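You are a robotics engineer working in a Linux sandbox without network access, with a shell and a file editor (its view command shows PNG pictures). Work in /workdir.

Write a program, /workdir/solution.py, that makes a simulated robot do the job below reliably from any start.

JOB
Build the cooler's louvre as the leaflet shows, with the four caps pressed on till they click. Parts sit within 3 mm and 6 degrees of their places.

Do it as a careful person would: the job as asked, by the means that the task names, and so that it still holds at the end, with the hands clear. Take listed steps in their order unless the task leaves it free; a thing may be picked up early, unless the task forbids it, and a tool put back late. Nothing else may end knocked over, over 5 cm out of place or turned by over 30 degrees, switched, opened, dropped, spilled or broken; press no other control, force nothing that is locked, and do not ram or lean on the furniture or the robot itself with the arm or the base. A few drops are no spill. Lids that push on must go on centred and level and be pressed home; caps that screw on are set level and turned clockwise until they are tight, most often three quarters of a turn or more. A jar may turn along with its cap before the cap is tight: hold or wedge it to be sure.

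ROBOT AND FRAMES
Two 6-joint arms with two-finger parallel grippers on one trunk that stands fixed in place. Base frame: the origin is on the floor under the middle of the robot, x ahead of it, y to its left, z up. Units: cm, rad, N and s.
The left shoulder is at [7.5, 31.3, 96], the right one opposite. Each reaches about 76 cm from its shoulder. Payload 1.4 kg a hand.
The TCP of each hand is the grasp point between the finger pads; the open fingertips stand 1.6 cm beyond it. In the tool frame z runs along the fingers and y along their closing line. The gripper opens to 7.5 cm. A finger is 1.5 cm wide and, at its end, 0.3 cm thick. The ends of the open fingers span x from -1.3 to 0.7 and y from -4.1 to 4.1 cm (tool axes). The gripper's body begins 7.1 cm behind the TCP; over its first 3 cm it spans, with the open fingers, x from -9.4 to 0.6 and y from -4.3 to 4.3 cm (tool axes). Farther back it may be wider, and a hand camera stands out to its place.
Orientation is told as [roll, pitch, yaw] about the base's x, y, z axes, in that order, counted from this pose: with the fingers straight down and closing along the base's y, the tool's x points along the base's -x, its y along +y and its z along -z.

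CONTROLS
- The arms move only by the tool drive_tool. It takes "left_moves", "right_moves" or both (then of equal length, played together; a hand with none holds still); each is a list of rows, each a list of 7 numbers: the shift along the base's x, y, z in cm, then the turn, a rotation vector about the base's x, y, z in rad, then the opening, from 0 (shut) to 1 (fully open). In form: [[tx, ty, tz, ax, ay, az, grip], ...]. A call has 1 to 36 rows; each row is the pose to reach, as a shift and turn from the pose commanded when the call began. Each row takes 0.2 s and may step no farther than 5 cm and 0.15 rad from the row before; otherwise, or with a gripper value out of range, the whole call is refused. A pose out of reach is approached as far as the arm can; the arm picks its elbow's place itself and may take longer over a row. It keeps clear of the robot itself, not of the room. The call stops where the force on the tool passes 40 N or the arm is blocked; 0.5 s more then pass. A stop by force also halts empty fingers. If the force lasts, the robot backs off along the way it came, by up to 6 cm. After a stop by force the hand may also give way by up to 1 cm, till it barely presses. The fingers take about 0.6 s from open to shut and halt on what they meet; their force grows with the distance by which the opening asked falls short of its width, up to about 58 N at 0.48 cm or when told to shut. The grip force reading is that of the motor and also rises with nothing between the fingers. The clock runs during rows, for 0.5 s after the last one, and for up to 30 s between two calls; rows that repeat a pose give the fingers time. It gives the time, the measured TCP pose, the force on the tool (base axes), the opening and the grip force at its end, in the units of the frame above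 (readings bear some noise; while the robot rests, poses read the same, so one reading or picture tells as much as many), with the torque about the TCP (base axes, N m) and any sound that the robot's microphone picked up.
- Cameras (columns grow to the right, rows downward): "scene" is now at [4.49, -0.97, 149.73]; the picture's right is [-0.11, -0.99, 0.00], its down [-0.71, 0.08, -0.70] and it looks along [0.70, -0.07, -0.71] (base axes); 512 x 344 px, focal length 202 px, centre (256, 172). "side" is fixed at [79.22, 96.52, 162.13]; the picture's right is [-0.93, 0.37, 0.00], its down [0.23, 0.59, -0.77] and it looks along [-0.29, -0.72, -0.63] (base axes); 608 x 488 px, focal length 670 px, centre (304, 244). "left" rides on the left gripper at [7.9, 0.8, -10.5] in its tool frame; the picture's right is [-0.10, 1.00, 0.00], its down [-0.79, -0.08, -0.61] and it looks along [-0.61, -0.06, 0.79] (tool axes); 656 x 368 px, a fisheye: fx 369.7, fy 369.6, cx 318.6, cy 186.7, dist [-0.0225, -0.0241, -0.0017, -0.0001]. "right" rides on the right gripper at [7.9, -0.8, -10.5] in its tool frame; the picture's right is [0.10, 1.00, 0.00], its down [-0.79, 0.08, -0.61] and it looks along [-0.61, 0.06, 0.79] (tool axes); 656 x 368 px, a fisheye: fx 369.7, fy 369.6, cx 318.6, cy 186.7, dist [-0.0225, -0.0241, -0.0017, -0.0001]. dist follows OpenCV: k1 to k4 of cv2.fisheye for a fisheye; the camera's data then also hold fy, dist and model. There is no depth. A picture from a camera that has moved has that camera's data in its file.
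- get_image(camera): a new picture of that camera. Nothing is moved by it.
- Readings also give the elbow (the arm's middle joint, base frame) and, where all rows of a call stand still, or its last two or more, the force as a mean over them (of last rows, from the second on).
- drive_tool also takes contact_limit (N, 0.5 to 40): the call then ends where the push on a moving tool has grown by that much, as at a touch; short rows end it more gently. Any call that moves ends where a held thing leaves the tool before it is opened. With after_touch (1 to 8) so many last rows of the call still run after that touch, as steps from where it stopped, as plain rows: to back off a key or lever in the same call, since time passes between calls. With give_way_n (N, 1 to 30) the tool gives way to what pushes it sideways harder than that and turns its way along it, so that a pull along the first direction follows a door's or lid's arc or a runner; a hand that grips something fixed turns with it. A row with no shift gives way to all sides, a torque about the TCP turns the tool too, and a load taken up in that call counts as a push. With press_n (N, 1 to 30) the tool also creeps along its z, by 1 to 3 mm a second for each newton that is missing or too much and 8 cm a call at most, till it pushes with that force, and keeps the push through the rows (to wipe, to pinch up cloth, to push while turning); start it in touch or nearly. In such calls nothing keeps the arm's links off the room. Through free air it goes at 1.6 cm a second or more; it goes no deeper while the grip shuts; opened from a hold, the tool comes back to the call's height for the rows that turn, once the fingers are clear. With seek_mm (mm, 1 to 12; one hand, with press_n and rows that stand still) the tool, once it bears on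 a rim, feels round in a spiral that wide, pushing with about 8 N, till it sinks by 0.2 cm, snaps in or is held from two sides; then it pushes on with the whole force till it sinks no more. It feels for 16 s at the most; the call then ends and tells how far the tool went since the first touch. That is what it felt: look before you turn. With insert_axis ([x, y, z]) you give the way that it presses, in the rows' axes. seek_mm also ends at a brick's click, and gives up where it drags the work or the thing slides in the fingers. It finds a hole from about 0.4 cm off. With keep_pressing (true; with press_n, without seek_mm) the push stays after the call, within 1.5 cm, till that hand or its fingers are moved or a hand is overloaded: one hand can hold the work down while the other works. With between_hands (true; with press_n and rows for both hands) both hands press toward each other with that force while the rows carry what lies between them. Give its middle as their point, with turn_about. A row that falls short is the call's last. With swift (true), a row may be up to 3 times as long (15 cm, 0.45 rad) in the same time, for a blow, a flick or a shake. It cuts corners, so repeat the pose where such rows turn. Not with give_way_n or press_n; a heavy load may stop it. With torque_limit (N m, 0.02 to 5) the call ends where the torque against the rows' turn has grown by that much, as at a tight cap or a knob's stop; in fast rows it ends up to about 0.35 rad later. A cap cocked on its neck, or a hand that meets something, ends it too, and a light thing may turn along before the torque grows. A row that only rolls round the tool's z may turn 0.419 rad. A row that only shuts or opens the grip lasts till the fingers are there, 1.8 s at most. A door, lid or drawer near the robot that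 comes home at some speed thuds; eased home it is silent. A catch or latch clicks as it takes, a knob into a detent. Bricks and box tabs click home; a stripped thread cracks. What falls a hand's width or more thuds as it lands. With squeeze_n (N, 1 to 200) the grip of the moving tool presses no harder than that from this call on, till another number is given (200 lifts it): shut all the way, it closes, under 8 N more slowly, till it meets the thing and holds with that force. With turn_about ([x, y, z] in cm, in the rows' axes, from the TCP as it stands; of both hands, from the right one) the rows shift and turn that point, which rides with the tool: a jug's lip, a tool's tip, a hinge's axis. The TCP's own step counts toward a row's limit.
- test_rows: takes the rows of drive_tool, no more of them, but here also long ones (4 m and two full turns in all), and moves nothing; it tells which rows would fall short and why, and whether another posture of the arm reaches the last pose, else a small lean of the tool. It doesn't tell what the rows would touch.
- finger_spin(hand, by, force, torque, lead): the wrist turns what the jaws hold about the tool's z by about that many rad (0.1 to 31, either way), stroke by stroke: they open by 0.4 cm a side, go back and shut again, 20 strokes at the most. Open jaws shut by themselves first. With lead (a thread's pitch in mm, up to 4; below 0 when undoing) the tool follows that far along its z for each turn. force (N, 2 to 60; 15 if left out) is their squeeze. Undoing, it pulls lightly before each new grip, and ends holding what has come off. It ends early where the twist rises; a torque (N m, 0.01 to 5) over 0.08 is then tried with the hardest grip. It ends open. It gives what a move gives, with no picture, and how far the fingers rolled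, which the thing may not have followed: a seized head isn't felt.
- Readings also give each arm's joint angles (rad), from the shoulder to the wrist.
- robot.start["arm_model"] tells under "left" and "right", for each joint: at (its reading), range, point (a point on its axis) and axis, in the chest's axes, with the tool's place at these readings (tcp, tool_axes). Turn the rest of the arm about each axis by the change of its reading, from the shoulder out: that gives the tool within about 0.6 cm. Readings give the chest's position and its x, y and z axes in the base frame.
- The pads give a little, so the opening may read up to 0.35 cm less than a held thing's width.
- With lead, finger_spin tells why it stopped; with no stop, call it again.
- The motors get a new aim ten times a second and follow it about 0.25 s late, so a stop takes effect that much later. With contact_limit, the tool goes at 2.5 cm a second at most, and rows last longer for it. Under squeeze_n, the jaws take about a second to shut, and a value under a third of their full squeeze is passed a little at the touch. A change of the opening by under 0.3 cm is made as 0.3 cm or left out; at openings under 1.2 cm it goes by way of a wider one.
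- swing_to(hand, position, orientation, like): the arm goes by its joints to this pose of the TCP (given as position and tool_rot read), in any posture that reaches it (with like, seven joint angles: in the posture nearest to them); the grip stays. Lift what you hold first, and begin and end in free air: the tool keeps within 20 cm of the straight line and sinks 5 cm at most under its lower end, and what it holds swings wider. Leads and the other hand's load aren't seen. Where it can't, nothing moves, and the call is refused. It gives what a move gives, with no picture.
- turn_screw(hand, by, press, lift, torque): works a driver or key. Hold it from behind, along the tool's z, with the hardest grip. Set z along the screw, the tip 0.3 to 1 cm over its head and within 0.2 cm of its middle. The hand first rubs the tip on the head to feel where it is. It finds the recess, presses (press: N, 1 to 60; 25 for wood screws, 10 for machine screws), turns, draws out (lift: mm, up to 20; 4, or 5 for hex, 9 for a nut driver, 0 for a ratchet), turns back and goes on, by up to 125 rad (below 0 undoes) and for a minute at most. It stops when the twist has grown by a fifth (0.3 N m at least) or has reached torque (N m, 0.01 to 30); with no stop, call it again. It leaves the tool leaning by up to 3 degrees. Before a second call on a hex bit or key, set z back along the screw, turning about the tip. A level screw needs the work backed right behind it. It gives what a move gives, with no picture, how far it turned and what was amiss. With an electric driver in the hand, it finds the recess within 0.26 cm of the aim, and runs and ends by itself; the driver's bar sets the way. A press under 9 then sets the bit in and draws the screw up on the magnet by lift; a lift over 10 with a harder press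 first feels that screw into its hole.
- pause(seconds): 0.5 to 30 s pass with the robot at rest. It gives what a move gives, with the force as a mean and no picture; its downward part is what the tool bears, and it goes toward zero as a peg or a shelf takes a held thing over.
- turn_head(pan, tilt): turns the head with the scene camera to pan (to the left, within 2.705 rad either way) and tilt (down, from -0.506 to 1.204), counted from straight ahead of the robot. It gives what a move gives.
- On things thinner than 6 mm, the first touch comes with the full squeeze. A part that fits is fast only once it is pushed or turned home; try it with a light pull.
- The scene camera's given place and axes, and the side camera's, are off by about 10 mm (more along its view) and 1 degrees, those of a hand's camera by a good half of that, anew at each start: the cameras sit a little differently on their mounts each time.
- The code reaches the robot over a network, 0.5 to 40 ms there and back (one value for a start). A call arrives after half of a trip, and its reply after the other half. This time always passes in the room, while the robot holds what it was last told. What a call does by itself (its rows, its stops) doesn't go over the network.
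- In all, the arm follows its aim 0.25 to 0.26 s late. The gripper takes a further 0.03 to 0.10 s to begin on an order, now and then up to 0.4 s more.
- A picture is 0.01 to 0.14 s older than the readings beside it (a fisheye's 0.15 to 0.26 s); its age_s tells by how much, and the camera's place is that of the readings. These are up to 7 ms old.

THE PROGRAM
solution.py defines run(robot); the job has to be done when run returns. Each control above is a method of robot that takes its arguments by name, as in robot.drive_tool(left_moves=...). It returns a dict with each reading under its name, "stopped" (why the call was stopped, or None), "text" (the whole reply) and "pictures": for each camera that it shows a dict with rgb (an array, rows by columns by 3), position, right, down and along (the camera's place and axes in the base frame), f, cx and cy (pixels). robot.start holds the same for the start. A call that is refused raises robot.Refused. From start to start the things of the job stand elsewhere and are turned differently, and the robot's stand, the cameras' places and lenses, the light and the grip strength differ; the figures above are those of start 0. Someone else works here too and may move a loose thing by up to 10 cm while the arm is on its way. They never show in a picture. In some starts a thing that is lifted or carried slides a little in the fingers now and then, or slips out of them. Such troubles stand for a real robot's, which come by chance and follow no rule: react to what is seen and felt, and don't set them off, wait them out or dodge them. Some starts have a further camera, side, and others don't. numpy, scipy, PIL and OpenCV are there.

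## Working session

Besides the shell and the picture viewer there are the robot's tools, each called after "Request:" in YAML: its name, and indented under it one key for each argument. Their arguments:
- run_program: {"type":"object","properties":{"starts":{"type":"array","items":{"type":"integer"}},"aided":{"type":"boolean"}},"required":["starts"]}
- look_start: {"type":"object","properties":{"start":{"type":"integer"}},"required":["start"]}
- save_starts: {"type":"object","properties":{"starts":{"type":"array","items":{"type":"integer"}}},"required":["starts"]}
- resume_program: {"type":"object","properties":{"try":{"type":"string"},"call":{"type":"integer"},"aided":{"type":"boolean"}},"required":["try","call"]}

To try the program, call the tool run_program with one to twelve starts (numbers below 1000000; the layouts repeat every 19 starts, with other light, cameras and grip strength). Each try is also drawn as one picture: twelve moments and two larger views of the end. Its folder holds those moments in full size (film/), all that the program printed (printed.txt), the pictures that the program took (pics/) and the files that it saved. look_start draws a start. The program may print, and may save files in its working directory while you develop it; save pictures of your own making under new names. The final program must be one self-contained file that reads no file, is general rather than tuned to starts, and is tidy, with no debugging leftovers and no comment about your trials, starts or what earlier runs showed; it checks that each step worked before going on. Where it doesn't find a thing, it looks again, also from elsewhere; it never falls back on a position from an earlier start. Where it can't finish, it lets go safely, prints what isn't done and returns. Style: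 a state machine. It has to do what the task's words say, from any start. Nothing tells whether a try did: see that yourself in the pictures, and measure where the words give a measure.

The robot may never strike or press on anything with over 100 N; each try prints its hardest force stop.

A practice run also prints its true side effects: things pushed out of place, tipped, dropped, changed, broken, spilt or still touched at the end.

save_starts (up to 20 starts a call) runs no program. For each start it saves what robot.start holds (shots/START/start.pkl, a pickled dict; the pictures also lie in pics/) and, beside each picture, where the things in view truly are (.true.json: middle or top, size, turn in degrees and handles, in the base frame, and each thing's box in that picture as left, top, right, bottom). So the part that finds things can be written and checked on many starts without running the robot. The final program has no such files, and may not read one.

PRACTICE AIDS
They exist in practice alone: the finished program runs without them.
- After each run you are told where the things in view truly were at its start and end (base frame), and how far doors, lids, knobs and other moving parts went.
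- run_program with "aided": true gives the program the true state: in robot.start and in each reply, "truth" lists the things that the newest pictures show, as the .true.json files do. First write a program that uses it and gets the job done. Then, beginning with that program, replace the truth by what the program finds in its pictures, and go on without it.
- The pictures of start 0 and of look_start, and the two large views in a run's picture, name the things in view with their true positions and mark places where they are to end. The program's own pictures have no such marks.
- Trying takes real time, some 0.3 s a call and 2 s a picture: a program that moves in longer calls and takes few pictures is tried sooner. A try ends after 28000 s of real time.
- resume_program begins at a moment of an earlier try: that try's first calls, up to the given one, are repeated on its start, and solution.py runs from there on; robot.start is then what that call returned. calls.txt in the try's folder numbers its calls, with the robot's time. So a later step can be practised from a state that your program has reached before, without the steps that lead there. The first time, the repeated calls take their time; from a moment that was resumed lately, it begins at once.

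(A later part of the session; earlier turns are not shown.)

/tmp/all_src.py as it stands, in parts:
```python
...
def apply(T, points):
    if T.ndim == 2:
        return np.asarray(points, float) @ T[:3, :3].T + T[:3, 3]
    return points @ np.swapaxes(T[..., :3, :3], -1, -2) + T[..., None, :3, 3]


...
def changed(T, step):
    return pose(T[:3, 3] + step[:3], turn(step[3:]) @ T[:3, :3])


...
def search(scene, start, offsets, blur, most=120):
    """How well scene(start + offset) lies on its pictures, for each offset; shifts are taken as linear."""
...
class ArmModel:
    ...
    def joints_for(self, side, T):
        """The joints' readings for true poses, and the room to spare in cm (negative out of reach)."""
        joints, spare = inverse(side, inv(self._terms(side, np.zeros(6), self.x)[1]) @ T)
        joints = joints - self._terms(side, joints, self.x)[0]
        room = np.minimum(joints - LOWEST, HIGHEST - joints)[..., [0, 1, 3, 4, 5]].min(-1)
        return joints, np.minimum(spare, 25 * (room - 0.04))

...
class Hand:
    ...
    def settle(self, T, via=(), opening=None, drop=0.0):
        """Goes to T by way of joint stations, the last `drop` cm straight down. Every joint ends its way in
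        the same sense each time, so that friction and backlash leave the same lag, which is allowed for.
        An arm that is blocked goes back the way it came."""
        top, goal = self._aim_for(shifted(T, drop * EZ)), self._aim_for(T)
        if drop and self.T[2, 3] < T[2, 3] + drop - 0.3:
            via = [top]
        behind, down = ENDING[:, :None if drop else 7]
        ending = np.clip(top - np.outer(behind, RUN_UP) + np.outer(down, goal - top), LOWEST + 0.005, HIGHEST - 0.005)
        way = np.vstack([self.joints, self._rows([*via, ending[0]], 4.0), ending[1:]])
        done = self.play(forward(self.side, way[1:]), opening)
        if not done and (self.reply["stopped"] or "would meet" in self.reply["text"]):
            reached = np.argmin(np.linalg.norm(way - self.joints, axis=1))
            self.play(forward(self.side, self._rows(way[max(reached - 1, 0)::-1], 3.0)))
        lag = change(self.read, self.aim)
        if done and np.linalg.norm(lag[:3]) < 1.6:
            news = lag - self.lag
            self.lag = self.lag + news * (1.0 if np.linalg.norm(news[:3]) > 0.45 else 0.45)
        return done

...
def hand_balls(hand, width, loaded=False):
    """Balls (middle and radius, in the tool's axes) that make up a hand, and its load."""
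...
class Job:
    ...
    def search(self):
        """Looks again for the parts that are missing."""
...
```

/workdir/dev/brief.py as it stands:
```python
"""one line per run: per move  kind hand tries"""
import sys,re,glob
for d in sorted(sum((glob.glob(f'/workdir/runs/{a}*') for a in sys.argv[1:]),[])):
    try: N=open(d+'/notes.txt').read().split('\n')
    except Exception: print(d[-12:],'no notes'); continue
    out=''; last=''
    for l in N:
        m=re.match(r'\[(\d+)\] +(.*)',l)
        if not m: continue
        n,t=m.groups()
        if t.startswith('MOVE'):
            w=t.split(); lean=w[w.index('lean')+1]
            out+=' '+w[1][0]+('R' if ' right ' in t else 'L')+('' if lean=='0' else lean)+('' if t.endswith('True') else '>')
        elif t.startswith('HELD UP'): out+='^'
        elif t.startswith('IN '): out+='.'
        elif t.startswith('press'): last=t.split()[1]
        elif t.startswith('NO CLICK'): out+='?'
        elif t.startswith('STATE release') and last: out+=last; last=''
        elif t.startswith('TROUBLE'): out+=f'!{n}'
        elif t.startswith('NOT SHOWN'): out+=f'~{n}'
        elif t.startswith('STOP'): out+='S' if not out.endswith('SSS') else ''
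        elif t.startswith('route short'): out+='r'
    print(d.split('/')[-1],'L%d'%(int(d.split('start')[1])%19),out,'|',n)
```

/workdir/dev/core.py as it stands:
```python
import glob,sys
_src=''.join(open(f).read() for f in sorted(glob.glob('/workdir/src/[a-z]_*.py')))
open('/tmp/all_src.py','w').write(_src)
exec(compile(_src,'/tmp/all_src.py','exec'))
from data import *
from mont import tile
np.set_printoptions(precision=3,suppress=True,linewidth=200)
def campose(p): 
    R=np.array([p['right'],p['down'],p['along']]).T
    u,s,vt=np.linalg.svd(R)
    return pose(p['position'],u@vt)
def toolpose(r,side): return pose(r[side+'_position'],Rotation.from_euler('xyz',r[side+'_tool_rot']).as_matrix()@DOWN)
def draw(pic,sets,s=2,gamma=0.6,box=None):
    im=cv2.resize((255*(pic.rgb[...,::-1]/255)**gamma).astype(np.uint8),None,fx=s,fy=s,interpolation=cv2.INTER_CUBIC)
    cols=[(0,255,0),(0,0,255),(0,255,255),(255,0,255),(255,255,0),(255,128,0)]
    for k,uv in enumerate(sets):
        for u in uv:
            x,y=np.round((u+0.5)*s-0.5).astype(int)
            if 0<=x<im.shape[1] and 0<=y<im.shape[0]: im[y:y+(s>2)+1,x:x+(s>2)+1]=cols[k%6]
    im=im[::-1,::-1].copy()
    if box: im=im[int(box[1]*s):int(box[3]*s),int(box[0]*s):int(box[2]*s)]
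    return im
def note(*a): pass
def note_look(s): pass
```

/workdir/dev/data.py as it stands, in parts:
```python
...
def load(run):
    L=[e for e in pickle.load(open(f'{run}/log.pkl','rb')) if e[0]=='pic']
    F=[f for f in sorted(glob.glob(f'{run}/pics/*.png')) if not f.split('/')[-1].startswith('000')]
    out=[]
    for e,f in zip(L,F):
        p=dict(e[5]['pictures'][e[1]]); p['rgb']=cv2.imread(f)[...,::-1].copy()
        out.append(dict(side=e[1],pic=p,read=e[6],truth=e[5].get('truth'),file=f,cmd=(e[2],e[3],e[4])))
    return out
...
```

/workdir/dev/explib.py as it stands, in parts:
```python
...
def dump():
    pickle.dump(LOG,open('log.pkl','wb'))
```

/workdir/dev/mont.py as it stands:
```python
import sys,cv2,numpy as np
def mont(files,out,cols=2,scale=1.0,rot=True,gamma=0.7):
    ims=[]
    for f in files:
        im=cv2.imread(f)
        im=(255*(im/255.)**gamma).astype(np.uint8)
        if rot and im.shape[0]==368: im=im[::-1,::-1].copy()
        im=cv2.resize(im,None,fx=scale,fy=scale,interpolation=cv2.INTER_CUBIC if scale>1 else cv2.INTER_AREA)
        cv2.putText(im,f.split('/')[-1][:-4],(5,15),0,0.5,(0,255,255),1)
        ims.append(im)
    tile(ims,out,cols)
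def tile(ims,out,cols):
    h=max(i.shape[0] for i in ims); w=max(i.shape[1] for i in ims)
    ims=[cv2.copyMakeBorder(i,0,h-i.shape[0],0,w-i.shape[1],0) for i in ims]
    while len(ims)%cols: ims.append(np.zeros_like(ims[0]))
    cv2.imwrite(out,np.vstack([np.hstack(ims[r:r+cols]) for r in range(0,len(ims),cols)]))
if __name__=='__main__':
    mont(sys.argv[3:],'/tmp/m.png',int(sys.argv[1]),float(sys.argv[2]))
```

```bash
cd /workdir; python3 dev/brief.py 022; grep -h "found\|cpu" runs/022_start10[02]/notes.txt | cut -c1-250; grep -v "look\|home\|STATE" runs/022_start100/notes.txt | grep -n "MOVE\|take\|down\|TROUBLE\|shut" | sed -n 1,70p | cut -c1-150
```

```text
022_start100 L5  vR. vR. vR. vR. vR. vR. vRSSS. vLSSS!361 vLSSS!416 vLS!436 vLSSS!558 vL!576 vLSSS!698 vL!706 | 842
022_start101 L6  kR>. vL. vL. vL. vL. vL. vL. vL. vL. lR. kR35. kR^.. cL.20 cR.15 cR.20 cR.20 | 646
022_start102 L7  kR>. vL. vL. vL. vL. vL. vL. vL. vL. lR. kR35^. kR. cR>. cL.15 cR.20 cR..5 | 690
022_start95 L0  kR35>. vL^. vL. vL. vL. vL. vL. vL. vL. lR. kR-35^. kR-35. cL.10 cR.15 cR.^.25 cR.15 | 675
022_start96 L1  kR>. cL>S!152 kR>. vL. vL. vL. vL!317 vL. vL. vL. vL. vL. lL. kR-35. kR-35. cL.20 cR.20 cR.20 cR.5 | 718
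022_start97 L2  cR>. vR. cR>. vL. vL. vL. vL. vL. vL^. vL. lR. kR-35. kR-35. cL.20 cR.5 cR.25 cR.20 | 533
022_start99 L4  cL>. vL. vL. vL. vL. vL. vL. vL. vL. lR. kR-35. kR. cL.25 cL.20 cR.20 cR.15 | 451
[18] found [8, 2, 1, 4] [ 73.7  -24.73]q0.93/240 c0.89 [ 58.88 -47.32]q0.89/254 c0.92 [ 38.65 -26.06]q0.83/160 c0.86 [ 51.82 -39.79]q0.79/247 c0.84
[725] found [7, 2, 1, 4] [ 73.7  -24.73]q0.93/240 c0.89 [ 58.88 -47.32]q0.89/254 c0.92 [ 38.65 -26.06]q0.83/160 c0.86 [ 51.82 -39.79]q0.79/247 c0.84
[734] found [7, 2, 1, 4] [ 73.7  -24.73]q0.93/240 c0.89 [ 58.88 -47.32]q0.89/254 c0.92 [ 38.65 -26.06]q0.83/160 c0.86 [ 51.82 -39.79]q0.79/247 c0.84
[752] found [7, 2, 1, 4] [ 73.7  -24.73]q0.93/240 c0.89 [ 58.88 -47.32]q0.89/254 c0.92 [ 38.65 -26.06]q0.83/160 c0.86 [ 51.82 -39.79]q0.79/247 c0.84
[770] found [7, 2, 1, 4] [ 73.7  -24.73]q0.93/240 c0.89 [ 58.88 -47.32]q0.89/254 c0.92 [ 38.65 -26.06]q0.83/160 c0.86 [ 51.82 -39.79]q0.79/247 c0.84
[779] found [7, 2, 1, 4] [ 73.7  -24.73]q0.93/240 c0.89 [ 58.88 -47.32]q0.89/254 c0.92 [ 38.65 -26.06]q0.83/160 c0.86 [ 51.82 -39.79]q0.79/247 c0.84
[797] found [7, 2, 1, 4] [ 73.7  -24.73]q0.93/240 c0.89 [ 58.88 -47.32]q0.89/254 c0.92 [ 38.65 -26.06]q0.83/160 c0.86 [ 51.82 -39.79]q0.79/247 c0.84
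[815] found [7, 2, 1, 4] [ 73.7  -24.73]q0.93/240 c0.89 [ 58.88 -47.32]q0.89/254 c0.92 [ 38.65 -26.06]q0.83/160 c0.86 [ 51.82 -39.79]q0.79/247 c0.84
[824] found [7, 2, 1, 4] [ 73.7  -24.73]q0.93/240 c0.89 [ 58.88 -47.32]q0.89/254 c0.92 [ 38.65 -26.06]q0.83/160 c0.86 [ 51.82 -39.79]q0.79/247 c0.84
[842] found [7, 2, 1, 4] [ 73.7  -24.73]q0.93/240 c0.89 [ 58.88 -47.32]q0.89/254 c0.92 [ 38.65 -26.06]q0.83/160 c0.86 [ 51.82 -39.79]q0.79/247 c0.84
[842] cpu 102.75
[18] found [8, 2, 1, 3] [ 65.28 -36.14]q0.96/254 c0.95 [ 74.53 -44.57]q0.95/244 c0.91 [ 56.99 -52.24]q0.88/240 c0.76
[28] found [8, 2, 1, 3] [ 65.28 -36.14]q0.96/254 c0.95 [ 74.53 -44.57]q0.95/244 c0.91 [ 56.99 -52.24]q0.88/240 c0.76
[46] found [8, 2, 1, 3] [ 65.28 -36.14]q0.96/254 c0.95 [ 74.53 -44.57]q0.95/244 c0.91 [ 56.99 -52.24]q0.88/240 c0.76
[618] found [8, 2, 1, 3] [48.58  9.73]q0.96/254 c0.95 [ 61.71 -15.72]q0.95/244 c0.91 [63.53  8.61]q0.88/240 c0.76
[627] found [8, 2, 1, 3] [48.58  9.73]q0.96/254 c0.95 [ 61.71 -15.72]q0.95/244 c0.91 [63.53  8.61]q0.88/240 c0.76
[645] found [8, 2, 1, 3] [48.58  9.73]q0.96/254 c0.95 [ 61.71 -15.72]q0.95/244 c0.91 [63.53  8.61]q0.88/240 c0.76
[663] found [8, 2, 1, 3] [48.58  9.73]q0.96/254 c0.95 [ 61.71 -15.72]q0.95/244 c0.91 [63.53  8.61]q0.88/240 c0.76
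[672] found [8, 2, 1, 3] [48.58  9.73]q0.96/254 c0.95 [ 61.71 -15.72]q0.95/244 c0.91 [63.53  8.61]q0.88/240 c0.76
[690] found [8, 2, 1, 3] [48.58  9.73]q0.96/254 c0.95 [ 61.71 -15.72]q0.95/244 c0.91 [63.53  8.61]q0.88/240 c0.76
[690] cpu 309.29
2:[18] MOVE vane right 0.46 lean 0 tilt 25.00 [40.53 17.82] [ 51.24 -13.12] True
3:[20] take right vane [ 0.04  0.36 -2.47 -0.    0.01  0.  ]
4:[24] take right vane [-0.05 -0.01 -0.01 -0.   -0.    0.  ]
5:[25] down [-0.05 -0.09 -0.15 -0.   -0.    0.  ] [-0.4  0.   0.3]
6:[26] shut 0.24 33.30 [-0.01 -0.01  0.25  0.01  0.   -0.  ]
13:[44] MOVE vane right 0.48 lean 0 tilt 25.00 [38.74 19.94] [ 49.51 -10.92] True
14:[47] take right vane [ 0.1   0.06 -2.41 -0.01  0.01 -0.  ]
15:[50] take right vane [ 0.08  0.13 -0.1   0.   -0.   -0.  ]
16:[51] down [ 0.03 -0.13 -0.14  0.   -0.   -0.  ] [-0.5  0.2 -0.2]
17:[52] shut 0.24 33.10 [-0.02 -0.1  -0.03  0.    0.   -0.  ]
24:[72] MOVE vane right 0.65 lean 0 tilt 30.00 [36.88 22.07] [47.78 -8.71] True
25:[75] take right vane [-0.01  0.08 -2.51  0.    0.01  0.  ]
26:[78] take right vane [ 0.1   0.05 -0.   -0.   -0.    0.  ]
27:[79] down [-0.07  0.02 -0.01 -0.   -0.    0.  ] [ 0.1 -0.6  1.6]
28:[80] shut 0.24 33.50 [-0.06 -0.02  0.13  0.    0.   -0.  ]
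36:[101] MOVE vane right 0.64 lean 0 tilt 30.00 [35.06 24.05] [46.05 -6.51] True
37:[104] take right vane [-0.07  0.09 -2.8  -0.    0.    0.  ]
38:[106] take right vane [ 0.08  0.09 -0.22 -0.   -0.01 -0.  ]
39:[107] down [-0.02 -0.07  0.09  0.   -0.   -0.  ] [ 0.  -1.5  0.2]
40:[108] shut 0.24 33.30 [-0.06 -0.06  0.26  0.01  0.   -0.  ]
47:[126] MOVE vane right 0.85 lean 0 tilt 35.00 [33.27 26.23] [44.32 -4.31] True
48:[129] take right vane [-0.07 -0.13 -2.77  0.   -0.    0.  ]
49:[131] take right vane [ 0.2   0.2  -0.34  0.   -0.01 -0.01]
50:[133] take right vane [ 0.08  0.02 -0.14 -0.    0.    0.  ]
51:[134] down [ 0.06 -0.03 -0.03  0.    0.    0.  ] [0.4 0.2 0.2]
52:[135] shut 0.24 32.70 [-0.02  0.02  0.08  0.01  0.01  0.  ]
59:[152] MOVE vane right 0.98 lean 0 tilt 35.00 [31.54 28.42] [42.59 -2.11] True
60:[155] take right vane [-0.17 -0.2  -2.12  0.01 -0.   -0.  ]
61:[159] take right vane [ 0.26  0.2  -0.23  0.   -0.01 -0.  ]
62:[161] take right vane [ 0.07  0.05 -0.05 -0.    0.   -0.  ]
63:[162] down [ 0.12  0.04  0.01 -0.   -0.   -0.  ] [ 0.3 -0.2  0.1]
64:[163] shut 0.24 33.40 [ 0.09  0.05 -0.   -0.    0.   -0.  ]
71:[181] MOVE vane right 1.07 lean 0 tilt 40.00 [29.74 30.45] [40.87  0.1 ] True
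72:[184] take right vane [ 0.41 -0.01 -2.78 -0.01  0.01 -0.  ]
73:[186] take right vane [-0.25 -0.14 -0.04  0.02 -0.02 -0.01]
74:[189] take right vane [-0.04  0.14 -0.02 -0.   -0.01  0.  ]
80:[190] down [ 0.    0.17 -0.6   0.01 -0.    0.  ] [-0.5 -0.8  0.7]
116:[204] take right vane [ 0.08 -0.03 -0.03  0.01  0.01 -0.  ]
122:[205] down [ 0.05 -0.07 -2.08  0.01  0.01 -0.  ] [-0.1 -1.5  1. ]
153:[217] take right vane [-0.02  0.09 -0.16 -0.   -0.   -0.  ]
159:[218] down [ 0.05 -0.04 -0.54  0.    0.   -0.  ] [-0.9 -0.4  1.1]
160:[219] shut 0.22 32.70 [ 0.01 -0.05 -0.39  0.01  0.    0.  ]
173:[240] MOVE vane left 1.37 lean 0 tilt 25.00 [27.93 32.53] [39.14  2.3 ] True
174:[242] take left vane [-0.54  0.05 -2.52  0.    0.   -0.  ]
215:[259] take left vane [ 0.69  0.64 -1.57 -0.01 -0.01 -0.  ]
256:[276] take left vane [ 0.33  0.7  -1.16 -0.01 -0.01 -0.02]
297:[293] take left vane [ 0.47  0.81 -0.96  0.   -0.   -0.04]
338:[310] take left vane [ 0.43  0.79 -1.22  0.04  0.04 -0.07]
374:[326] take left vane [ 0.13  0.04 -0.5  -0.03 -0.03 -0.01]
380:[327] down [ 0.14  0.01 -3.1  -0.03 -0.03 -0.01] [-0.1  0.   1.2]
421:[345] take left vane [-0.23  0.19 -1.29  0.01 -0.01 -0.01]
467:[361] TROUBLE the fingers can't get at the vane
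468:[362] MOVE vane left 1.65 lean 0 tilt 20.00 [28.57 33.44] [39.14  2.3 ] True
469:[364] take left vane [ 0.33  0.56 -2.07 -0.   -0.01 -0.  ]
470:[367] take left vane [ 0.05 -0.17 -0.02 -0.04 -0.02 -0.01]
471:[369] take left vane [ 0.04  0.07  0.13  0.01 -0.   -0.  ]
477:[370] down [ 0.06  0.02 -2.44  0.01 -0.   -0.  ] [-0.2 -0.5  0.6]
478:[374] take left vane [-0.04  0.08  0.21 -0.03 -0.02 -0.  ]
484:[375] down [ 0.    0.   -2.39 -0.03 -0.02 -0.  ] [ 0.3 -1.1  0.3]
485:[379] take left vane [ 0.18  0.07 -0.62 -0.02  0.01 -0.  ]
491:[380] down [ 0.22 -0.03 -3.12 -0.02  0.01 -0.  ] [-1.2 -0.1  0.1]
492:[383] take left vane [ 0.06  0.24  0.02 -0.02 -0.02  0.  ]
498:[384] down [ 0.11  0.15 -2.58 -0.02 -0.02  0.  ] [ 0.2  0.1 -0.1]
519:[398] take left vane [-0.23 -0.1  -0.07 -0.02 -0.03 -0.  ]
525:[399] down [-0.17 -0.2  -2.67 -0.02 -0.03 -0.  ] [-0.9 -0.7  0.2]
576:[416] TROUBLE the fingers can't get at the vane
577:[417] MOVE vane left 1.82 lean 0 tilt 15.00 [28.78 33.75] [39.14  2.3 ] True
578:[419] take left vane [-0.07  0.16 -2.   -0.01  0.01 -0.02]
579:[421] take left vane [ 0.13 -0.38 -0.17 -0.01  0.01 -0.01]
580:[424] take left vane [-0.07  0.03  0.11 -0.03 -0.02 -0.  ]
```

```bash
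cd /workdir; grep -h "STOP" runs/022_start100/notes.txt | cut -c1-200 | sed -n '1,3p;20,23p;50,53p'; python3 - <<'EOF'
import pickle
L=pickle.load(open('runs/022_start100/log.pkl','rb'))
for n in (190,244,370): print(L[n][2]['text'][:420].split('time_s')[0], L[n][2]['stopped'], [L[n][2][s+'_position'] for s in ('left','right')])
EOF
grep -n "^\[1[45][0-9]\]" runs/022_start96/notes.txt | grep -v STATE | cut -c1-200
```

```text
[190] STOP right None time_s: 390.8
[191] STOP right None time_s: 391.7
[192] STOP right None time_s: 392.4
[247] STOP left None time_s: 487.2
[249] STOP left None time_s: 491.0
[251] STOP left None time_s: 494.6
[253] STOP left None time_s: 498.4
[311] STOP left None time_s: 603.4
[313] STOP left None time_s: 608.0
[315] STOP left None time_s: 612.4
[317] STOP left None time_s: 617.1
 None [[30.46, 41.35, 98.88], [27.59, 27.7, 77.46]]
 None [[26.17, 29.31, 81.33], [39.52, -2.2, 82.43]]
 None [[27.33, 30.78, 77.75], [39.52, -2.19, 82.44]]
72:[142]   look l:F0.68/220 L0.00/0 x [ 0.12 -0.36  0.06]
73:[142] take left cap [ 0.09  0.39 -2.47 -0.   -0.   -0.01]
74:[145] home 3 [0.07 0.04 0.07]
75:[145] take left cap [ 0.07  0.04  0.07  0.   -0.01 -0.  ]
76:[146] down [-0.23  0.16 -0.47  0.01  0.01 -0.  ] [-0.2 -0.5  0.6]
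77:[148] home 1 [0.08 0.05 0.02]
78:[148] take left cap [-0.08 -0.05 -0.02  0.    0.    0.  ]
79:[149] down [-0.15  0.1  -0.34  0.    0.01  0.  ] [ 1.1 -1.2  0.4]
80:[150] STOP left stopped in row 1 (left hand): the held thing left the tool; the commanded pose is now the measured one time_s: 275.2
85:[150] shut 0.09 0.10 [-0.42  0.16 -0.63  0.01  0.02  0.  ]
86:[152] TROUBLE the fingers missed the cap
89:[153] MOVE keeper strip right 7.22 lean 0 tilt -0.00 [ 59.23 -23.26] [ 59.23 -23.26] False
91:[155]   look r:F0.00/0 L0.00/0 t0.98/478 c1.00 x [-0.03 -0.08 -0.42 -0.05  0.14 -0.03]
92:[155] take right keeper strip [-0.13 -0.05 -3.16 -0.01  0.    0.  ]
93:[158] home 3 [0.03 0.05 0.07]
94:[159]   look r:F0.00/0 L0.00/0 t0.94/423 c1.00 x [-0.   -0.01 -0.02 -0.    0.02 -0.  ]
95:[159] take right keeper strip [-0.05  0.04 -0.1   0.   -0.   -0.  ]
```

View /workdir/runs/022_start100/film.png

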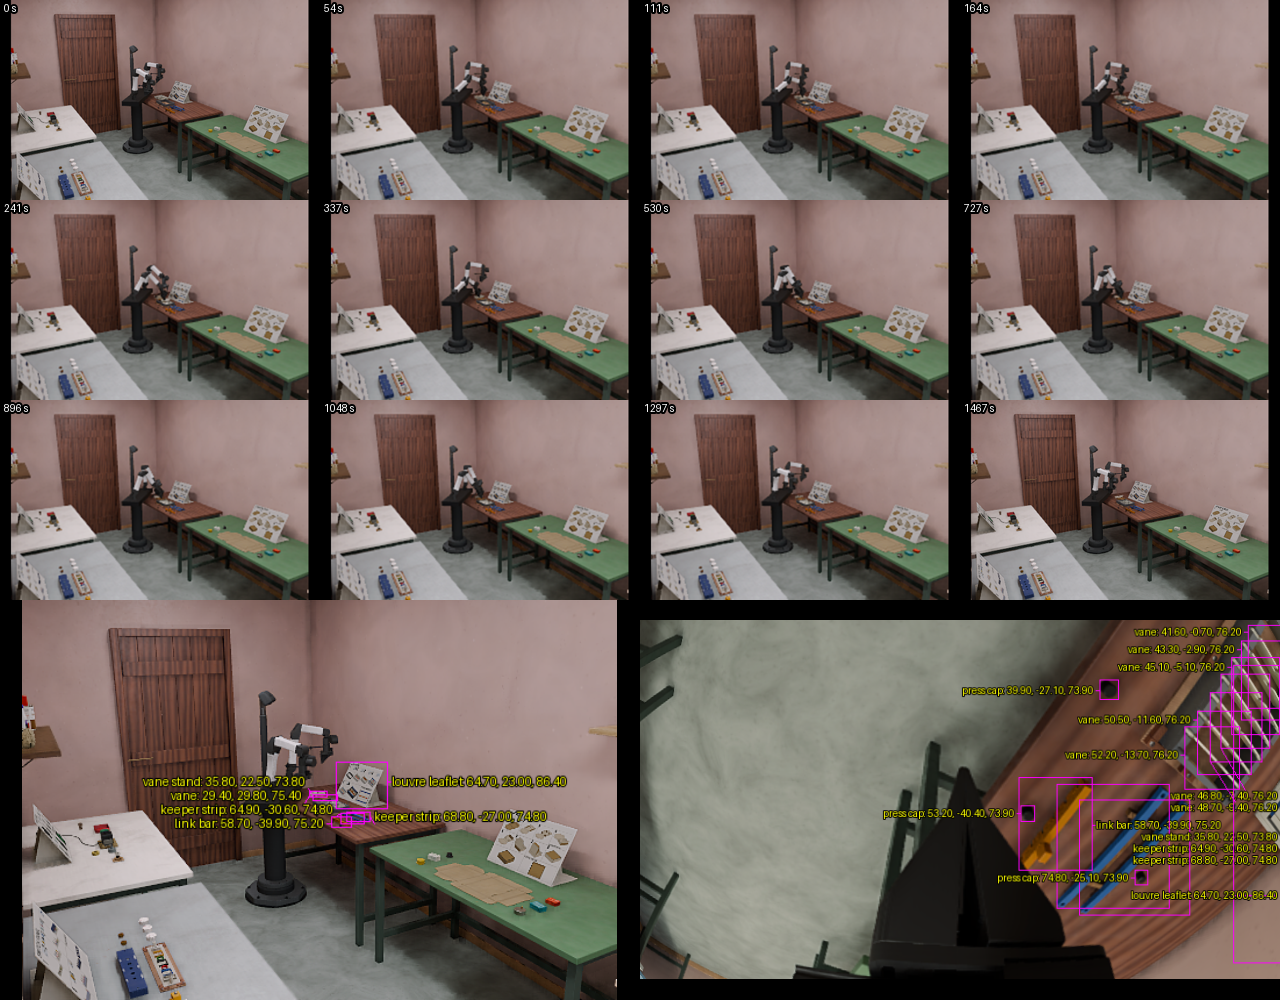

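```bash
cd /workdir/dev; cat > t32.py <<'EOF'
from core import *
import re,glob
rows=[]
for d in sorted(glob.glob('../runs/0[12]*/log.pkl')):
    try: L=pickle.load(open(d,'rb'))
    except Exception: continue
    seen=set()
    for n,(name,kw,r) in enumerate(L):
        t=r.get('text','')
        if 'out of reach' in t or 'would meet' in t:
            l=[x for x in t.split('\n') if 'out of reach' in x or 'would meet' in x][0]
            k=re.sub(r'[-\d.]+','#',l)
            if k not in seen: print(d[8:20],n,l[:330])
            seen.add(k)
EOF
python3 t32.py | tail -22
```

```text
011_start12/ 30 left hand out of reach, approached as far as the arm can: row 5 (row 5: the arm would meet the other arm; short by 0.4 cm and 0.017 rad)
013_start3/l 240 right hand out of reach, approached as far as the arm can: row 9 (row 9: the arm would meet the other arm; short by 3.3 cm and 0.105 rad)
016_start57/ 566 right hand out of reach, approached as far as the arm can: row 14 (row 14: the arm would meet the other arm; short by 0.6 cm and 0.017 rad)
016_start60/ 224 left hand out of reach, approached as far as the arm can: row 16 (row 16: the arm would meet the other arm; short by 0.7 cm and 0.017 rad)
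016_start65/ 385 right hand out of reach, approached as far as the arm can: row 9 (row 9: the arm would meet the other arm; short by 0.3 cm and 0.0 rad)
016_start66/ 408 right hand out of reach, approached as far as the arm can: row 30 (row 30: the arm would meet the other arm; short by 0.8 cm and 0.035 rad)
016_start66/ 409 left hand out of reach, approached as far as the arm can: row 1 (row 1: the arm would meet the other arm; short by 1.3 cm and 0.0 rad)
016_start71/ 397 right hand out of reach, approached as far as the arm can: row 31 (row 31: the arm would meet the other arm; short by 0.5 cm and 0.017 rad)
016_start73/ 578 right hand out of reach, approached as far as the arm can: row 1 (row 1: the arm can't take that pose from this posture; short by 0.0 cm and 0.052 rad)
019_start93/ 42 left hand out of reach, approached as far as the arm can: row 19 (row 19: the arm would meet the robot's body; short by 0.5 cm and 0.035 rad)
021_start86/ 223 left hand out of reach, approached as far as the arm can: row 12 (row 12: the arm would meet the robot's body; short by 0.4 cm and 0.017 rad)
021_start89/ 118 right hand out of reach, approached as far as the arm can: row 16 (row 16: the arm would meet the robot's body; short by 2.2 cm and 0.017 rad)
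022_start100 190 right hand out of reach, approached as far as the arm can: row 5 (row 5: the arm would meet the robot's body; short by 0.4 cm and 0.0 rad)
022_start100 243 left hand out of reach, approached as far as the arm can: row 10 (row 10: the arm would meet the robot's body; short by 0.4 cm and 0.0 rad)
```

```bash
cd /workdir/dev; cat > t32.py <<'EOF'
from core import *
import re,glob
class H: load=None
bad=[];good=[]
for d in sorted(glob.glob('../runs/019*/log.pkl')+glob.glob('../runs/02*/log.pkl')):
    L=pickle.load(open(d,'rb'))
    for n,(name,kw,r) in enumerate(L):
        t=r.get('text','')
        if name!='drive_tool' or not t: continue
        side='left' if 'left_moves' in kw else 'right'; H.side=side
        T=toolpose(r,side); B=hand_balls(H,r[side+'_width']); P=np.c_[apply(T,B[:,:3]),B[:,3]]
        if "robot's body" in t:
            l=[x for x in t.split('\n') if 'would meet' in x][0]
            last=len(kw[side+'_moves']); rows=l.split('can:')[1].split('(')[0]
            if str(last) in re.findall(r'\d+',rows): bad.append((d[8:20],n,side,P,T,l[-40:]))
        else: good.append((d[8:20],n,side,P,T))
pickle.dump((bad,good),open('/tmp/body.pkl','wb'))
for d,n,side,P,T,l in bad[::4]:
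    k=np.argmin(P[:,0]-P[:,3]); print(d,n,side,T[:3,3].round(1),'ball',k,P[k].round(1),l)
good.sort(key=lambda g:(g[3][:,0]-g[3][:,3]).min())
print()
for d,n,side,P,T in good[:120:5]:
    k=np.argmin(P[:,0]-P[:,3]); print(d,n,side,T[:3,3].round(1),'ball',k,P[k].round(1))
EOF
python3 t32.py
```

```text
022_start100 203 right [27.6 27.8 79.6] ball 59 [17.8 16.9 83.4  1.8] t's body; short by 0.4 cm and 0.017 rad)

022_start96/ 540 left [ 20.3  20.  101.2] ball 59 [  6.7  24.3 106.1   1.8]
022_start95/ 459 left [25.3 11.7 98.5] ball 59 [ 13.5  20.2 102.7   1.8]
022_start100 499 left [25.6 31.1 78.9] ball 59 [14.6 26.3 88.2  1.8]
022_start100 510 left [25.6 31.1 78.9] ball 59 [14.6 26.3 88.2  1.8]
022_start100 520 left [25.6 31.1 78.9] ball 59 [14.6 26.3 88.2  1.8]
022_start100 531 left [25.6 31.1 78.9] ball 59 [14.6 26.3 88.2  1.8]
022_start100 541 left [25.6 31.1 78.9] ball 59 [14.6 26.3 88.2  1.8]
022_start100 552 left [25.6 31.1 78.9] ball 59 [14.6 26.3 88.2  1.8]
022_start100 559 left [25.7 31.  82.8] ball 59 [14.6 26.2 92.   1.8]
022_start101 105 left [ 27.8 -15.9 100.8] ball 59 [ 15.1  -8.2 104.    1.8]
022_start100 476 left [26.3 30.9 80.2] ball 59 [15.5 26.5 89.8  1.8]
022_start100 471 left [26.6 31.  80.4] ball 59 [15.8 26.6 90.1  1.8]
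022_start100 265 left [25.6 29.2 80.1] ball 59 [15.9 21.  88.5  1.8]
022_start100 271 left [25.8 29.2 80. ] ball 59 [16.1 21.1 88.4  1.8]
022_start100 273 left [26.  29.3 80. ] ball 59 [16.3 21.2 88.3  1.8]
022_start100 244 left [26.2 29.3 81.3] ball 59 [16.4 21.1 89.5  1.8]
022_start100 284 left [26.2 29.4 79.8] ball 59 [16.5 21.3 88.2  1.8]
022_start100 322 left [26.  29.8 79.1] ball 59 [16.6 21.8 87.9  1.8]
022_start100 461 left [27.4 31.1 80.9] ball 59 [16.7 27.  90.8  1.8]
022_start100 295 left [26.6 29.4 79.9] ball 59 [16.8 21.3 88.2  1.8]
022_start100 305 left [26.5 29.6 79.8] ball 59 [16.9 21.3 88.2  1.8]
022_start100 647 left [28.3 29.9 78.4] ball 59 [16.9 26.5 87.8  1.8]
022_start100 362 left [27.1 30.5 82.8] ball 59 [16.9 23.  91.1  1.8]
022_start100 361 left [27.3 30.6 79.3] ball 59 [17.  23.1 87.5  1.8]
```

```bash
cd /workdir/dev; cat > t32.py <<'EOF'
from core import *
import re,glob
class H: load=None
for d in ['019_start93','021_start86','021_start89','022_start100']:
    L=pickle.load(open(f'../runs/{d}/log.pkl','rb')); aim={s:toolpose(L[0][2],s) for s in ('left','right')}; seen=set()
    for n,(name,kw,r) in enumerate(L):
        t=r.get('text','')
        if name!='drive_tool' or not t: continue
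        side='left' if 'left_moves' in kw else 'right'; H.side=side
        rows=[changed(aim[side],np.array(m[:6])) for m in kw[side+'_moves']]
        B=hand_balls(H,r[side+'_width'])
        if "robot's body" in t:
            l=[x for x in t.split('\n') if 'would meet' in x][0]
            k=int(re.search(r'\(row (\d+)',l).group(1))-1; f=int(re.search(r'rows? (\d+)',l).group(1))-1
            P=apply(rows[k],B[:,:3]); j=np.argmin(P[:,0]-B[:,3]); key=tuple((P[j]/1.2).round())
            if key not in seen: print(d,n,side,f,k,rows[k][:3,3].round(1),'ball',j,P[j].round(1),'before',apply(rows[f-1] if f else aim[side],B[j,:3]).round(1),'end',apply(toolpose(r,side),B[j,:3]).round(1),l[-24:])
            seen.add(key)
        aim[side]=toolpose(r,side) if r['stopped'] or 'out of reach' in t else rows[-1]
EOF
python3 t32.py
```

```text
019_start93 42 left 18 18 [ 15.8  20.1 101.9] ball 56 [  3.2  21.7 115.4] before [  3.9  20.1 117.4] end [  3.6  21.  116.3] by 0.5 cm and 0.035 rad)
021_start86 223 left 11 11 [25.9 21.  90. ] ball 59 [13.9 28.6 95.2] before [14.5 28.9 96.6] end [14.1 28.7 95.6] by 0.4 cm and 0.017 rad)
021_start89 118 right 15 15 [ 22.6 -24.3  93. ] ball 59 [ 10.9 -32.8  97.4] before [ 10.7 -32.9 100.6] end [ 10.9 -33.   99.9] by 2.2 cm and 0.017 rad)
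022_start100 190 right 4 4 [27.5 27.8 76.9] ball 59 [17.8 16.8 80.8] before [17.8 16.8 81.3] end [17.8 16.8 81.5] t by 0.4 cm and 0.0 rad)
022_start100 191 right 1 1 [27.6 27.7 78.7] ball 59 [17.8 16.8 82.7] before [17.8 16.8 82.1] end [17.8 16.9 81.6] t by 0.8 cm and 0.0 rad)
022_start100 194 right 1 1 [27.5 27.8 80. ] ball 59 [17.8 16.9 83.9] before [17.8 16.9 82.4] end [17.7 16.7 82.3] t by 1.2 cm and 0.0 rad)
022_start100 205 right 2 2 [27.6 27.7 78.1] ball 59 [17.8 16.8 82.1] before [17.8 16.8 82.5] end [17.8 17.  82.9] t by 0.4 cm and 0.0 rad)
022_start100 243 left 9 9 [25.6 29.4 79.3] ball 59 [15.8 21.2 87.5] before [15.9 21.2 87.7] end [15.9 21.2 88. ] t by 0.4 cm and 0.0 rad)
022_start100 260 left 8 8 [26.2 29.8 79.3] ball 59 [16.4 21.8 87.6] before [16.4 21.9 87.8] end [16.4 21.8 87.8] t by 0.3 cm and 0.0 rad)
022_start100 294 left 10 10 [26.8 30.4 78.9] ball 59 [16.8 22.6 87.3] before [16.8 22.6 87.5] end [16.8 22.6 87.7] t by 0.3 cm and 0.0 rad)
022_start100 311 left 13 13 [26.9 30.6 78.4] ball 59 [17.2 22.6 87. ] before [17.2 22.6 87. ] end [17.2 22.6 87.4] t by 0.3 cm and 0.0 rad)
022_start100 370 left 0 0 [27.3 30.8 77.3] ball 59 [17.4 24.3 86.8] before [17.4 24.3 87.3] end [17.5 24.2 87.2] t by 0.4 cm and 0.0 rad)
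022_start100 375 left 0 0 [27.3 30.9 77.4] ball 59 [17.3 24.3 86.8] before [17.4 24.3 87.3] end [17.5 24.3 87.4] t by 0.5 cm and 0.0 rad)
022_start100 380 left 0 0 [27.3 30.9 77.6] ball 59 [17.3 24.6 87. ] before [17.2 24.6 87.5] end [17.2 24.6 87.6] t by 0.3 cm and 0.0 rad)
022_start100 384 left 0 0 [27.5 31.  77. ] ball 59 [17.4 24.8 86.6] before [17.4 24.8 87.1] end [17.4 24.8 87.3] t by 0.5 cm and 0.0 rad)
022_start100 386 left 12 12 [27.6 31.1 77.6] ball 59 [17.3 25.1 87. ] before [17.3 25.1 87.1] end [17.4 25.  87.3] t by 0.3 cm and 0.0 rad)
022_start100 432 left 2 2 [27.5 31.1 76.8] ball 59 [17.2 27.2 87.2] before [17.1 27.2 87.6] end [17.2 27.2 87.6] t by 0.5 cm and 0.0 rad)
022_start100 438 left 9 9 [28.4 31.8 80.3] ball 59 [16.2 26.6 87.8] before [16.3 26.6 87.8] end [16.3 26.7 87.9] by 0.3 cm and 0.017 rad)
022_start100 441 left 3 3 [27.4 31.9 79. ] ball 59 [15.4 26.7 86.7] before [16. 27. 88.] end [15.9 27.  88.1]  by 0.5 cm and 0.07 rad)
022_start100 481 left 1 1 [27.2 31.7 79.4] ball 59 [15.7 26.7 87.8] before [15.5 26.5 89. ] end [15.5 26.5 88.2] by 0.3 cm and 0.017 rad)
022_start100 500 left 0 0 [26.  31.2 78.8] ball 59 [14.8 26.4 87.9] before [14.5 26.2 88.2] end [14.6 26.3 88.2] by 0.4 cm and 0.017 rad)
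022_start100 581 left 4 4 [29.6 30.9 77.6] ball 59 [17.5 27.4 86. ] before [17.7 27.5 86.5] end [17.9 27.6 86.9]  by 0.4 cm and 0.07 rad)
022_start100 598 left 6 6 [29.1 30.5 77.9] ball 59 [17.1 26.8 86.3] before [17.2 26.9 86.5] end [17.6 27.2 87.3] by 0.5 cm and 0.035 rad)
022_start100 632 left 3 3 [29.8 30.6 78.5] ball 59 [17.7 26.8 86.8] before [17.6 26.7 87. ] end [17.6 26.6 87.3] by 0.5 cm and 0.035 rad)
022_start100 634 left 1 1 [29.4 30.3 78.5] ball 59 [17.5 26.7 87.1] before [17.  26.4 87.9] end [17.4 26.6 87.4] by 0.4 cm and 0.017 rad)
```

```bash
cd /workdir; awk -F'[][]' '$2>=272 && $2<=330' runs/022_start96/notes.txt | grep -v "STATE" | cut -c1-150; grep "MOVE vane" runs/022_start96/notes.txt | cut -c1-100; grep -h "shut" runs/022_start9[56]/notes.txt | cut -c1-100
```

```text
[272]   look l:F0.79/700 L0.93/140 t0.88/304 r:F0.80/700 L0.54/140 t0.80/263 c0.73 x [ 0.03 -0.02  0.02  0.03  0.1   0.14 -0.    0.11 -0.06]
[272] LEFT vane [-0.    0.11 -0.06  0.    0.    0.01]
[272] MOVE vane left 0.53 lean 0 tilt 25.00 [45.34 41.3 ] [53.74  7.72] True
[274]   look l:F0.80/578 L0.63/51 t0.88/291 c0.81 x [-0.02 -0.21 -0.2   0.13 -0.02 -0.06]
[274] take left vane [-0.03  0.04 -2.62  0.    0.    0.  ]
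[276] home 2 [0.04 0.02 0.01]
[277]   look l:F0.82/448 L0.84/37 t0.82/325 c0.60 x [ 0.07 -0.02  0.13  0.03 -0.46  0.  ]
[277] take left vane [-0.51 -0.01  0.13  0.   -0.01  0.  ]
[278] home 1 [0.04 0.02 0.01]
[279]   look l:F0.82/462 L0.72/46 t0.76/337 c0.66 x [ 0.04  0.02 -0.01 -0.01 -0.1   0.02]
[279] take left vane [-0.04  0.02  0.02 -0.   -0.01 -0.  ]
[280] down [ 0.04 -0.11  0.12  0.    0.   -0.  ] [1.4 0.7 0. ]
[281] shut 0.25 32.40 [-0.02 -0.12  0.16  0.    0.   -0.  ]
[285]   look l:F0.79/700 L0.92/280 t0.80/119 r:F0.79/700 L0.58/280 t0.89/235 c0.95 x [ 0.02 -0.09 -0.03  0.02  0.09 -0.01  0.04  0.65 -0.06]
[286] home 1 [0.05 0.03 0.04]
[288]   look l:F0.77/700 L0.92/280 t0.80/116 r:F0.77/700 L0.58/280 t0.84/235 c0.97 x [-0.01  0.01 -0.04 -0.01 -0.02  0.03 -0.01  0.04 -0.01]
[288] line vane [-0.02  0.07  0.05  0.   -0.01  0.  ] [ 0.5 -0.1  0.6]
[289] lower 1.80 [-0.18 -0.15  1.6  -0.01  0.    0.  ] [ 0.  -0.6  0.7]
[290] lower 0.85 [-0.02  0.02  0.87 -0.   -0.    0.  ] [-1.8  0.3  0.7]
[291] lower 0.00 [ 0.01  0.06  0.05 -0.   -0.01  0.  ] [0.1 0.  0.1]
[293]   look l:F0.80/700 L0.58/280 t0.84/63 r:F0.79/700 L0.60/280 t0.69/85 c0.51 x [-0.05  0.07  0.03  0.02 -0.07 -0.02  0.02 -0.03  0.04]
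[293] IN [-0.04  0.09  0.1  -0.   -0.01 -0.  ] [0.1 0.  0.1]
[297]   look l:F0.78/700 L0.88/280 t0.91/292 r:F0.80/700 L0.56/280 t0.68/263 c0.69 x [ 0.07 -0.04  0.05 -0.03  0.05 -0.05 -0.05  0.04 -0.02]
[297] LEFT vane [-0.05  0.04 -0.02 -0.   -0.   -0.  ]
[297] MOVE vane left 0.53 lean 0 tilt 25.00 [44.55 43.89] [53.38 10.49] True
[299]   look l:F0.81/473 L0.69/68 t0.75/291 c0.85 x [ 0.03 -0.07 -0.1   0.02 -0.4  -0.05]
[299] take left vane [-0.29 -0.05 -2.58  0.    0.    0.01]
[301] home 2 [0.03 0.01 0.  ]
[302]   look l:F0.83/379 L0.82/47 t0.70/331 c0.78 x [-0.07 -0.05  0.15  0.06 -0.24 -0.05]
[302] take left vane [-0.33 -0.02  0.06  0.01 -0.01 -0.  ]
[304] home 2 [0.01 0.07 0.  ]
[305]   look l:F0.82/383 L0.75/53 t0.74/344 c0.69 x [ 0.11 -0.04  0.03 -0.    0.61  0.08]
[305] take left vane [ 0.69  0.05  0.14  0.   -0.   -0.  ]
[306] home 1 [0.   0.04 0.01]
[307]   look l:F0.84/375 L0.69/44 t0.86/344 c0.70 x [ 0.09  0.02 -0.13 -0.01  0.42 -0.06]
[307] take left vane [ 0.59 -0.02 -0.12 -0.    0.01  0.  ]
[310] home 3 [0.03 0.   0.15]
[311]   look l:F0.85/368 L0.75/31 t0.82/318 c0.75 x [-0.17 -0.01  0.1   0.03 -0.49 -0.06]
[311] take left vane [-0.71 -0.08 -0.19  0.    0.   -0.  ]
[312] home 1 [0.04 0.03 0.06]
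[313]   look l:F0.83/375 L0.80/46 t0.86/347 c0.60 x [ 0.12  0.   -0.03 -0.03  0.56  0.  ]
[313] take left vane [ 0.71  0.06  0.07  0.   -0.01  0.  ]
[315] home 2 [0.   0.07 0.01]
[316]   look l:F0.84/363 L0.65/28 t0.81/331 c0.59 x [-0.2   0.03  0.12  0.08 -0.1   0.02]
[316] take left vane [-0.33 -0.04  0.04 -0.   -0.   -0.  ]
[317] home 1 [0.07 0.02 0.01]
[317] TROUBLE the fingers can't get at the vane
[318] MOVE vane left 0.73 lean 0 tilt 20.00 [44.68 46.56] [53.38 10.49] True
[320]   look l:F0.87/452 L0.62/15 t0.85/287 c0.84 x [ 0.04 -0.07 -0.26 -0.05  0.23 -0.07]
[320] take left vane [ 0.5   0.15 -2.68 -0.01  0.01  0.01]
[321] home 1 [0.01 0.02 0.06]
[322]   look l:F0.85/305 L0.00/0 t0.82/323 c0.71 x [-0.25 -0.1   0.37  0.13 -0.55  0.03]
[322] take left vane [-0.97 -0.1   0.2   0.   -0.01 -0.  ]
[323] home 1 [0.   0.04 0.02]
[324]   look l:F0.85/330 L0.00/0 t0.85/336 c0.65 x [ 0.29  0.16 -0.22 -0.15  0.6  -0.08]
[324] take left vane [ 0.97  0.01 -0.15  0.    0.01 -0.  ]
[325] home 1 [0.06 0.03 0.05]
[326]   look l:F0.83/307 L0.00/0 t0.86/335 c0.59 x [-0.07 -0.08  0.04  0.06  0.04 -0.03]
[326] take left vane [-0.08 -0.02 -0.05 -0.    0.    0.  ]
[327] down [ 0.07  0.03 -0.01  0.   -0.   -0.  ] [-0.4 -0.6  0.4]
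[328] shut 0.25 31.20 [ 0.03 -0.02  0.09  0.    0.   -0.  ]
[214] MOVE vane left 0.56 lean 0 tilt 25.00 [45.99 36.34] [54.47  2.16] True
[238] MOVE vane left 0.54 lean 0 tilt 25.00 [45.61 39.11] [54.11  4.94] True
[272] MOVE vane left 0.53 lean 0 tilt 25.00 [45.34 41.3 ] [53.74  7.72] True
[297] MOVE vane left 0.53 lean 0 tilt 25.00 [44.55 43.89] [53.38 10.49] True
[318] MOVE vane left 0.73 lean 0 tilt 20.00 [44.68 46.56] [53.38 10.49] True
[346] MOVE vane left 0.73 lean 0 tilt 20.00 [44.76 49.39] [53.01 13.27] True
[379] MOVE vane left 0.73 lean 0 tilt 20.00 [43.92 51.86] [52.65 16.05] True
[403] MOVE vane left 0.73 lean 0 tilt 20.00 [44.13 54.82] [52.29 18.82] True
[436] MOVE vane left 0.94 lean 0 tilt 20.00 [45.17 43.4 ] [51.92 21.6 ] True
[25] shut 1.62 26.20 [-0.04 -0.07  0.06  0.    0.    0.  ]
[84] shut 0.23 31.10 [ 0.22  0.09  0.1   0.   -0.   -0.  ]
[142] shut 0.23 30.40 [ 0.09 -0.06  0.11  0.    0.   -0.  ]
[172] shut 0.23 30.50 [-0.05  0.11  0.01  0.    0.   -0.  ]
[202] shut 0.23 30.40 [-0.07 -0.01  0.18  0.01  0.   -0.  ]
[229] shut 0.23 30.20 [ 0.04  0.02  0.24  0.   -0.   -0.01]
[256] shut 0.23 30.20 [-0.02  0.01  0.16  0.   -0.   -0.  ]
[279] shut 0.23 30.20 [ 0.01  0.01  0.14  0.   -0.   -0.  ]
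[305] shut 0.25 30.00 [ 0.06  0.02  0.28  0.   -0.01 -0.  ]
[334] shut 1.92 28.00 [ 0.01  0.    0.14  0.01  0.   -0.  ]
[372] shut 1.62 29.10 [-0.04 -0.2   0.01  0.    0.   -0.  ]
[455] shut 1.62 27.30 [ 0.01  0.   -0.15  0.    0.   -0.  ]
[491] shut 1.50 29.40 [-0.07  0.07  0.03  0.01 -0.   -0.  ]
[523] shut 1.51 27.50 [-0.   -0.05  0.26  0.01 -0.   -0.  ]
[572] shut 1.51 27.20 [-0.08  0.1   0.19  0.    0.01  0.  ]
[641] shut 1.50 28.80 [-0.15  0.07 -0.06  0.    0.01 -0.  ]
[26] shut 1.33 29.50 [ 0.01  0.03  0.08  0.01 -0.   -0.  ]
[150] shut 0.09 0.10 [-0.42  0.16 -0.63  0.01  0.02  0.  ]
[161] shut 1.33 30.50 [ 0.1   0.03  0.31  0.01 -0.01 -0.  ]
[221] shut 0.25 32.20 [-0.06  0.08  0.08  0.01  0.   -0.  ]
[244] shut 0.25 31.60 [ 0.17 -0.13  0.1   0.    0.   -0.01]
[281] shut 0.25 32.40 [-0.02 -0.12  0.16  0.    0.   -0.  ]
[328] shut 0.25 31.20 [ 0.03 -0.02  0.09  0.    0.   -0.  ]
[356] shut 0.25 31.90 [ 0.1   0.02  0.18  0.   -0.   -0.  ]
[386] shut 0.25 32.20 [ 0.11  0.01  0.18  0.01  0.   -0.  ]
[409] shut 0.25 31.00 [-0.    0.14  0.13  0.   -0.   -0.  ]
[443] shut 0.25 31.20 [-0.05  0.04  0.22  0.   -0.    0.  ]
[467] shut 1.92 30.70 [ 0.02  0.06 -0.05  0.01 -0.01 -0.  ]
[497] shut 1.64 26.20 [-0.01  0.05 -0.05  0.    0.   -0.  ]
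[536] shut 1.61 25.90 [ 0.07 -0.1  -0.01  0.01 -0.   -0.  ]
[581] shut 1.49 31.00 [-0.08  0.12 -0.07  0.   -0.   -0.  ]
[612] shut 1.49 31.20 [ 0.06  0.04  0.3   0.   -0.   -0.  ]
[644] shut 1.49 30.30 [ 0.15  0.02  0.26  0.01 -0.   -0.  ]
[678] shut 1.49 26.50 [-0.05 -0.11  0.11  0.    0.01 -0.  ]
```

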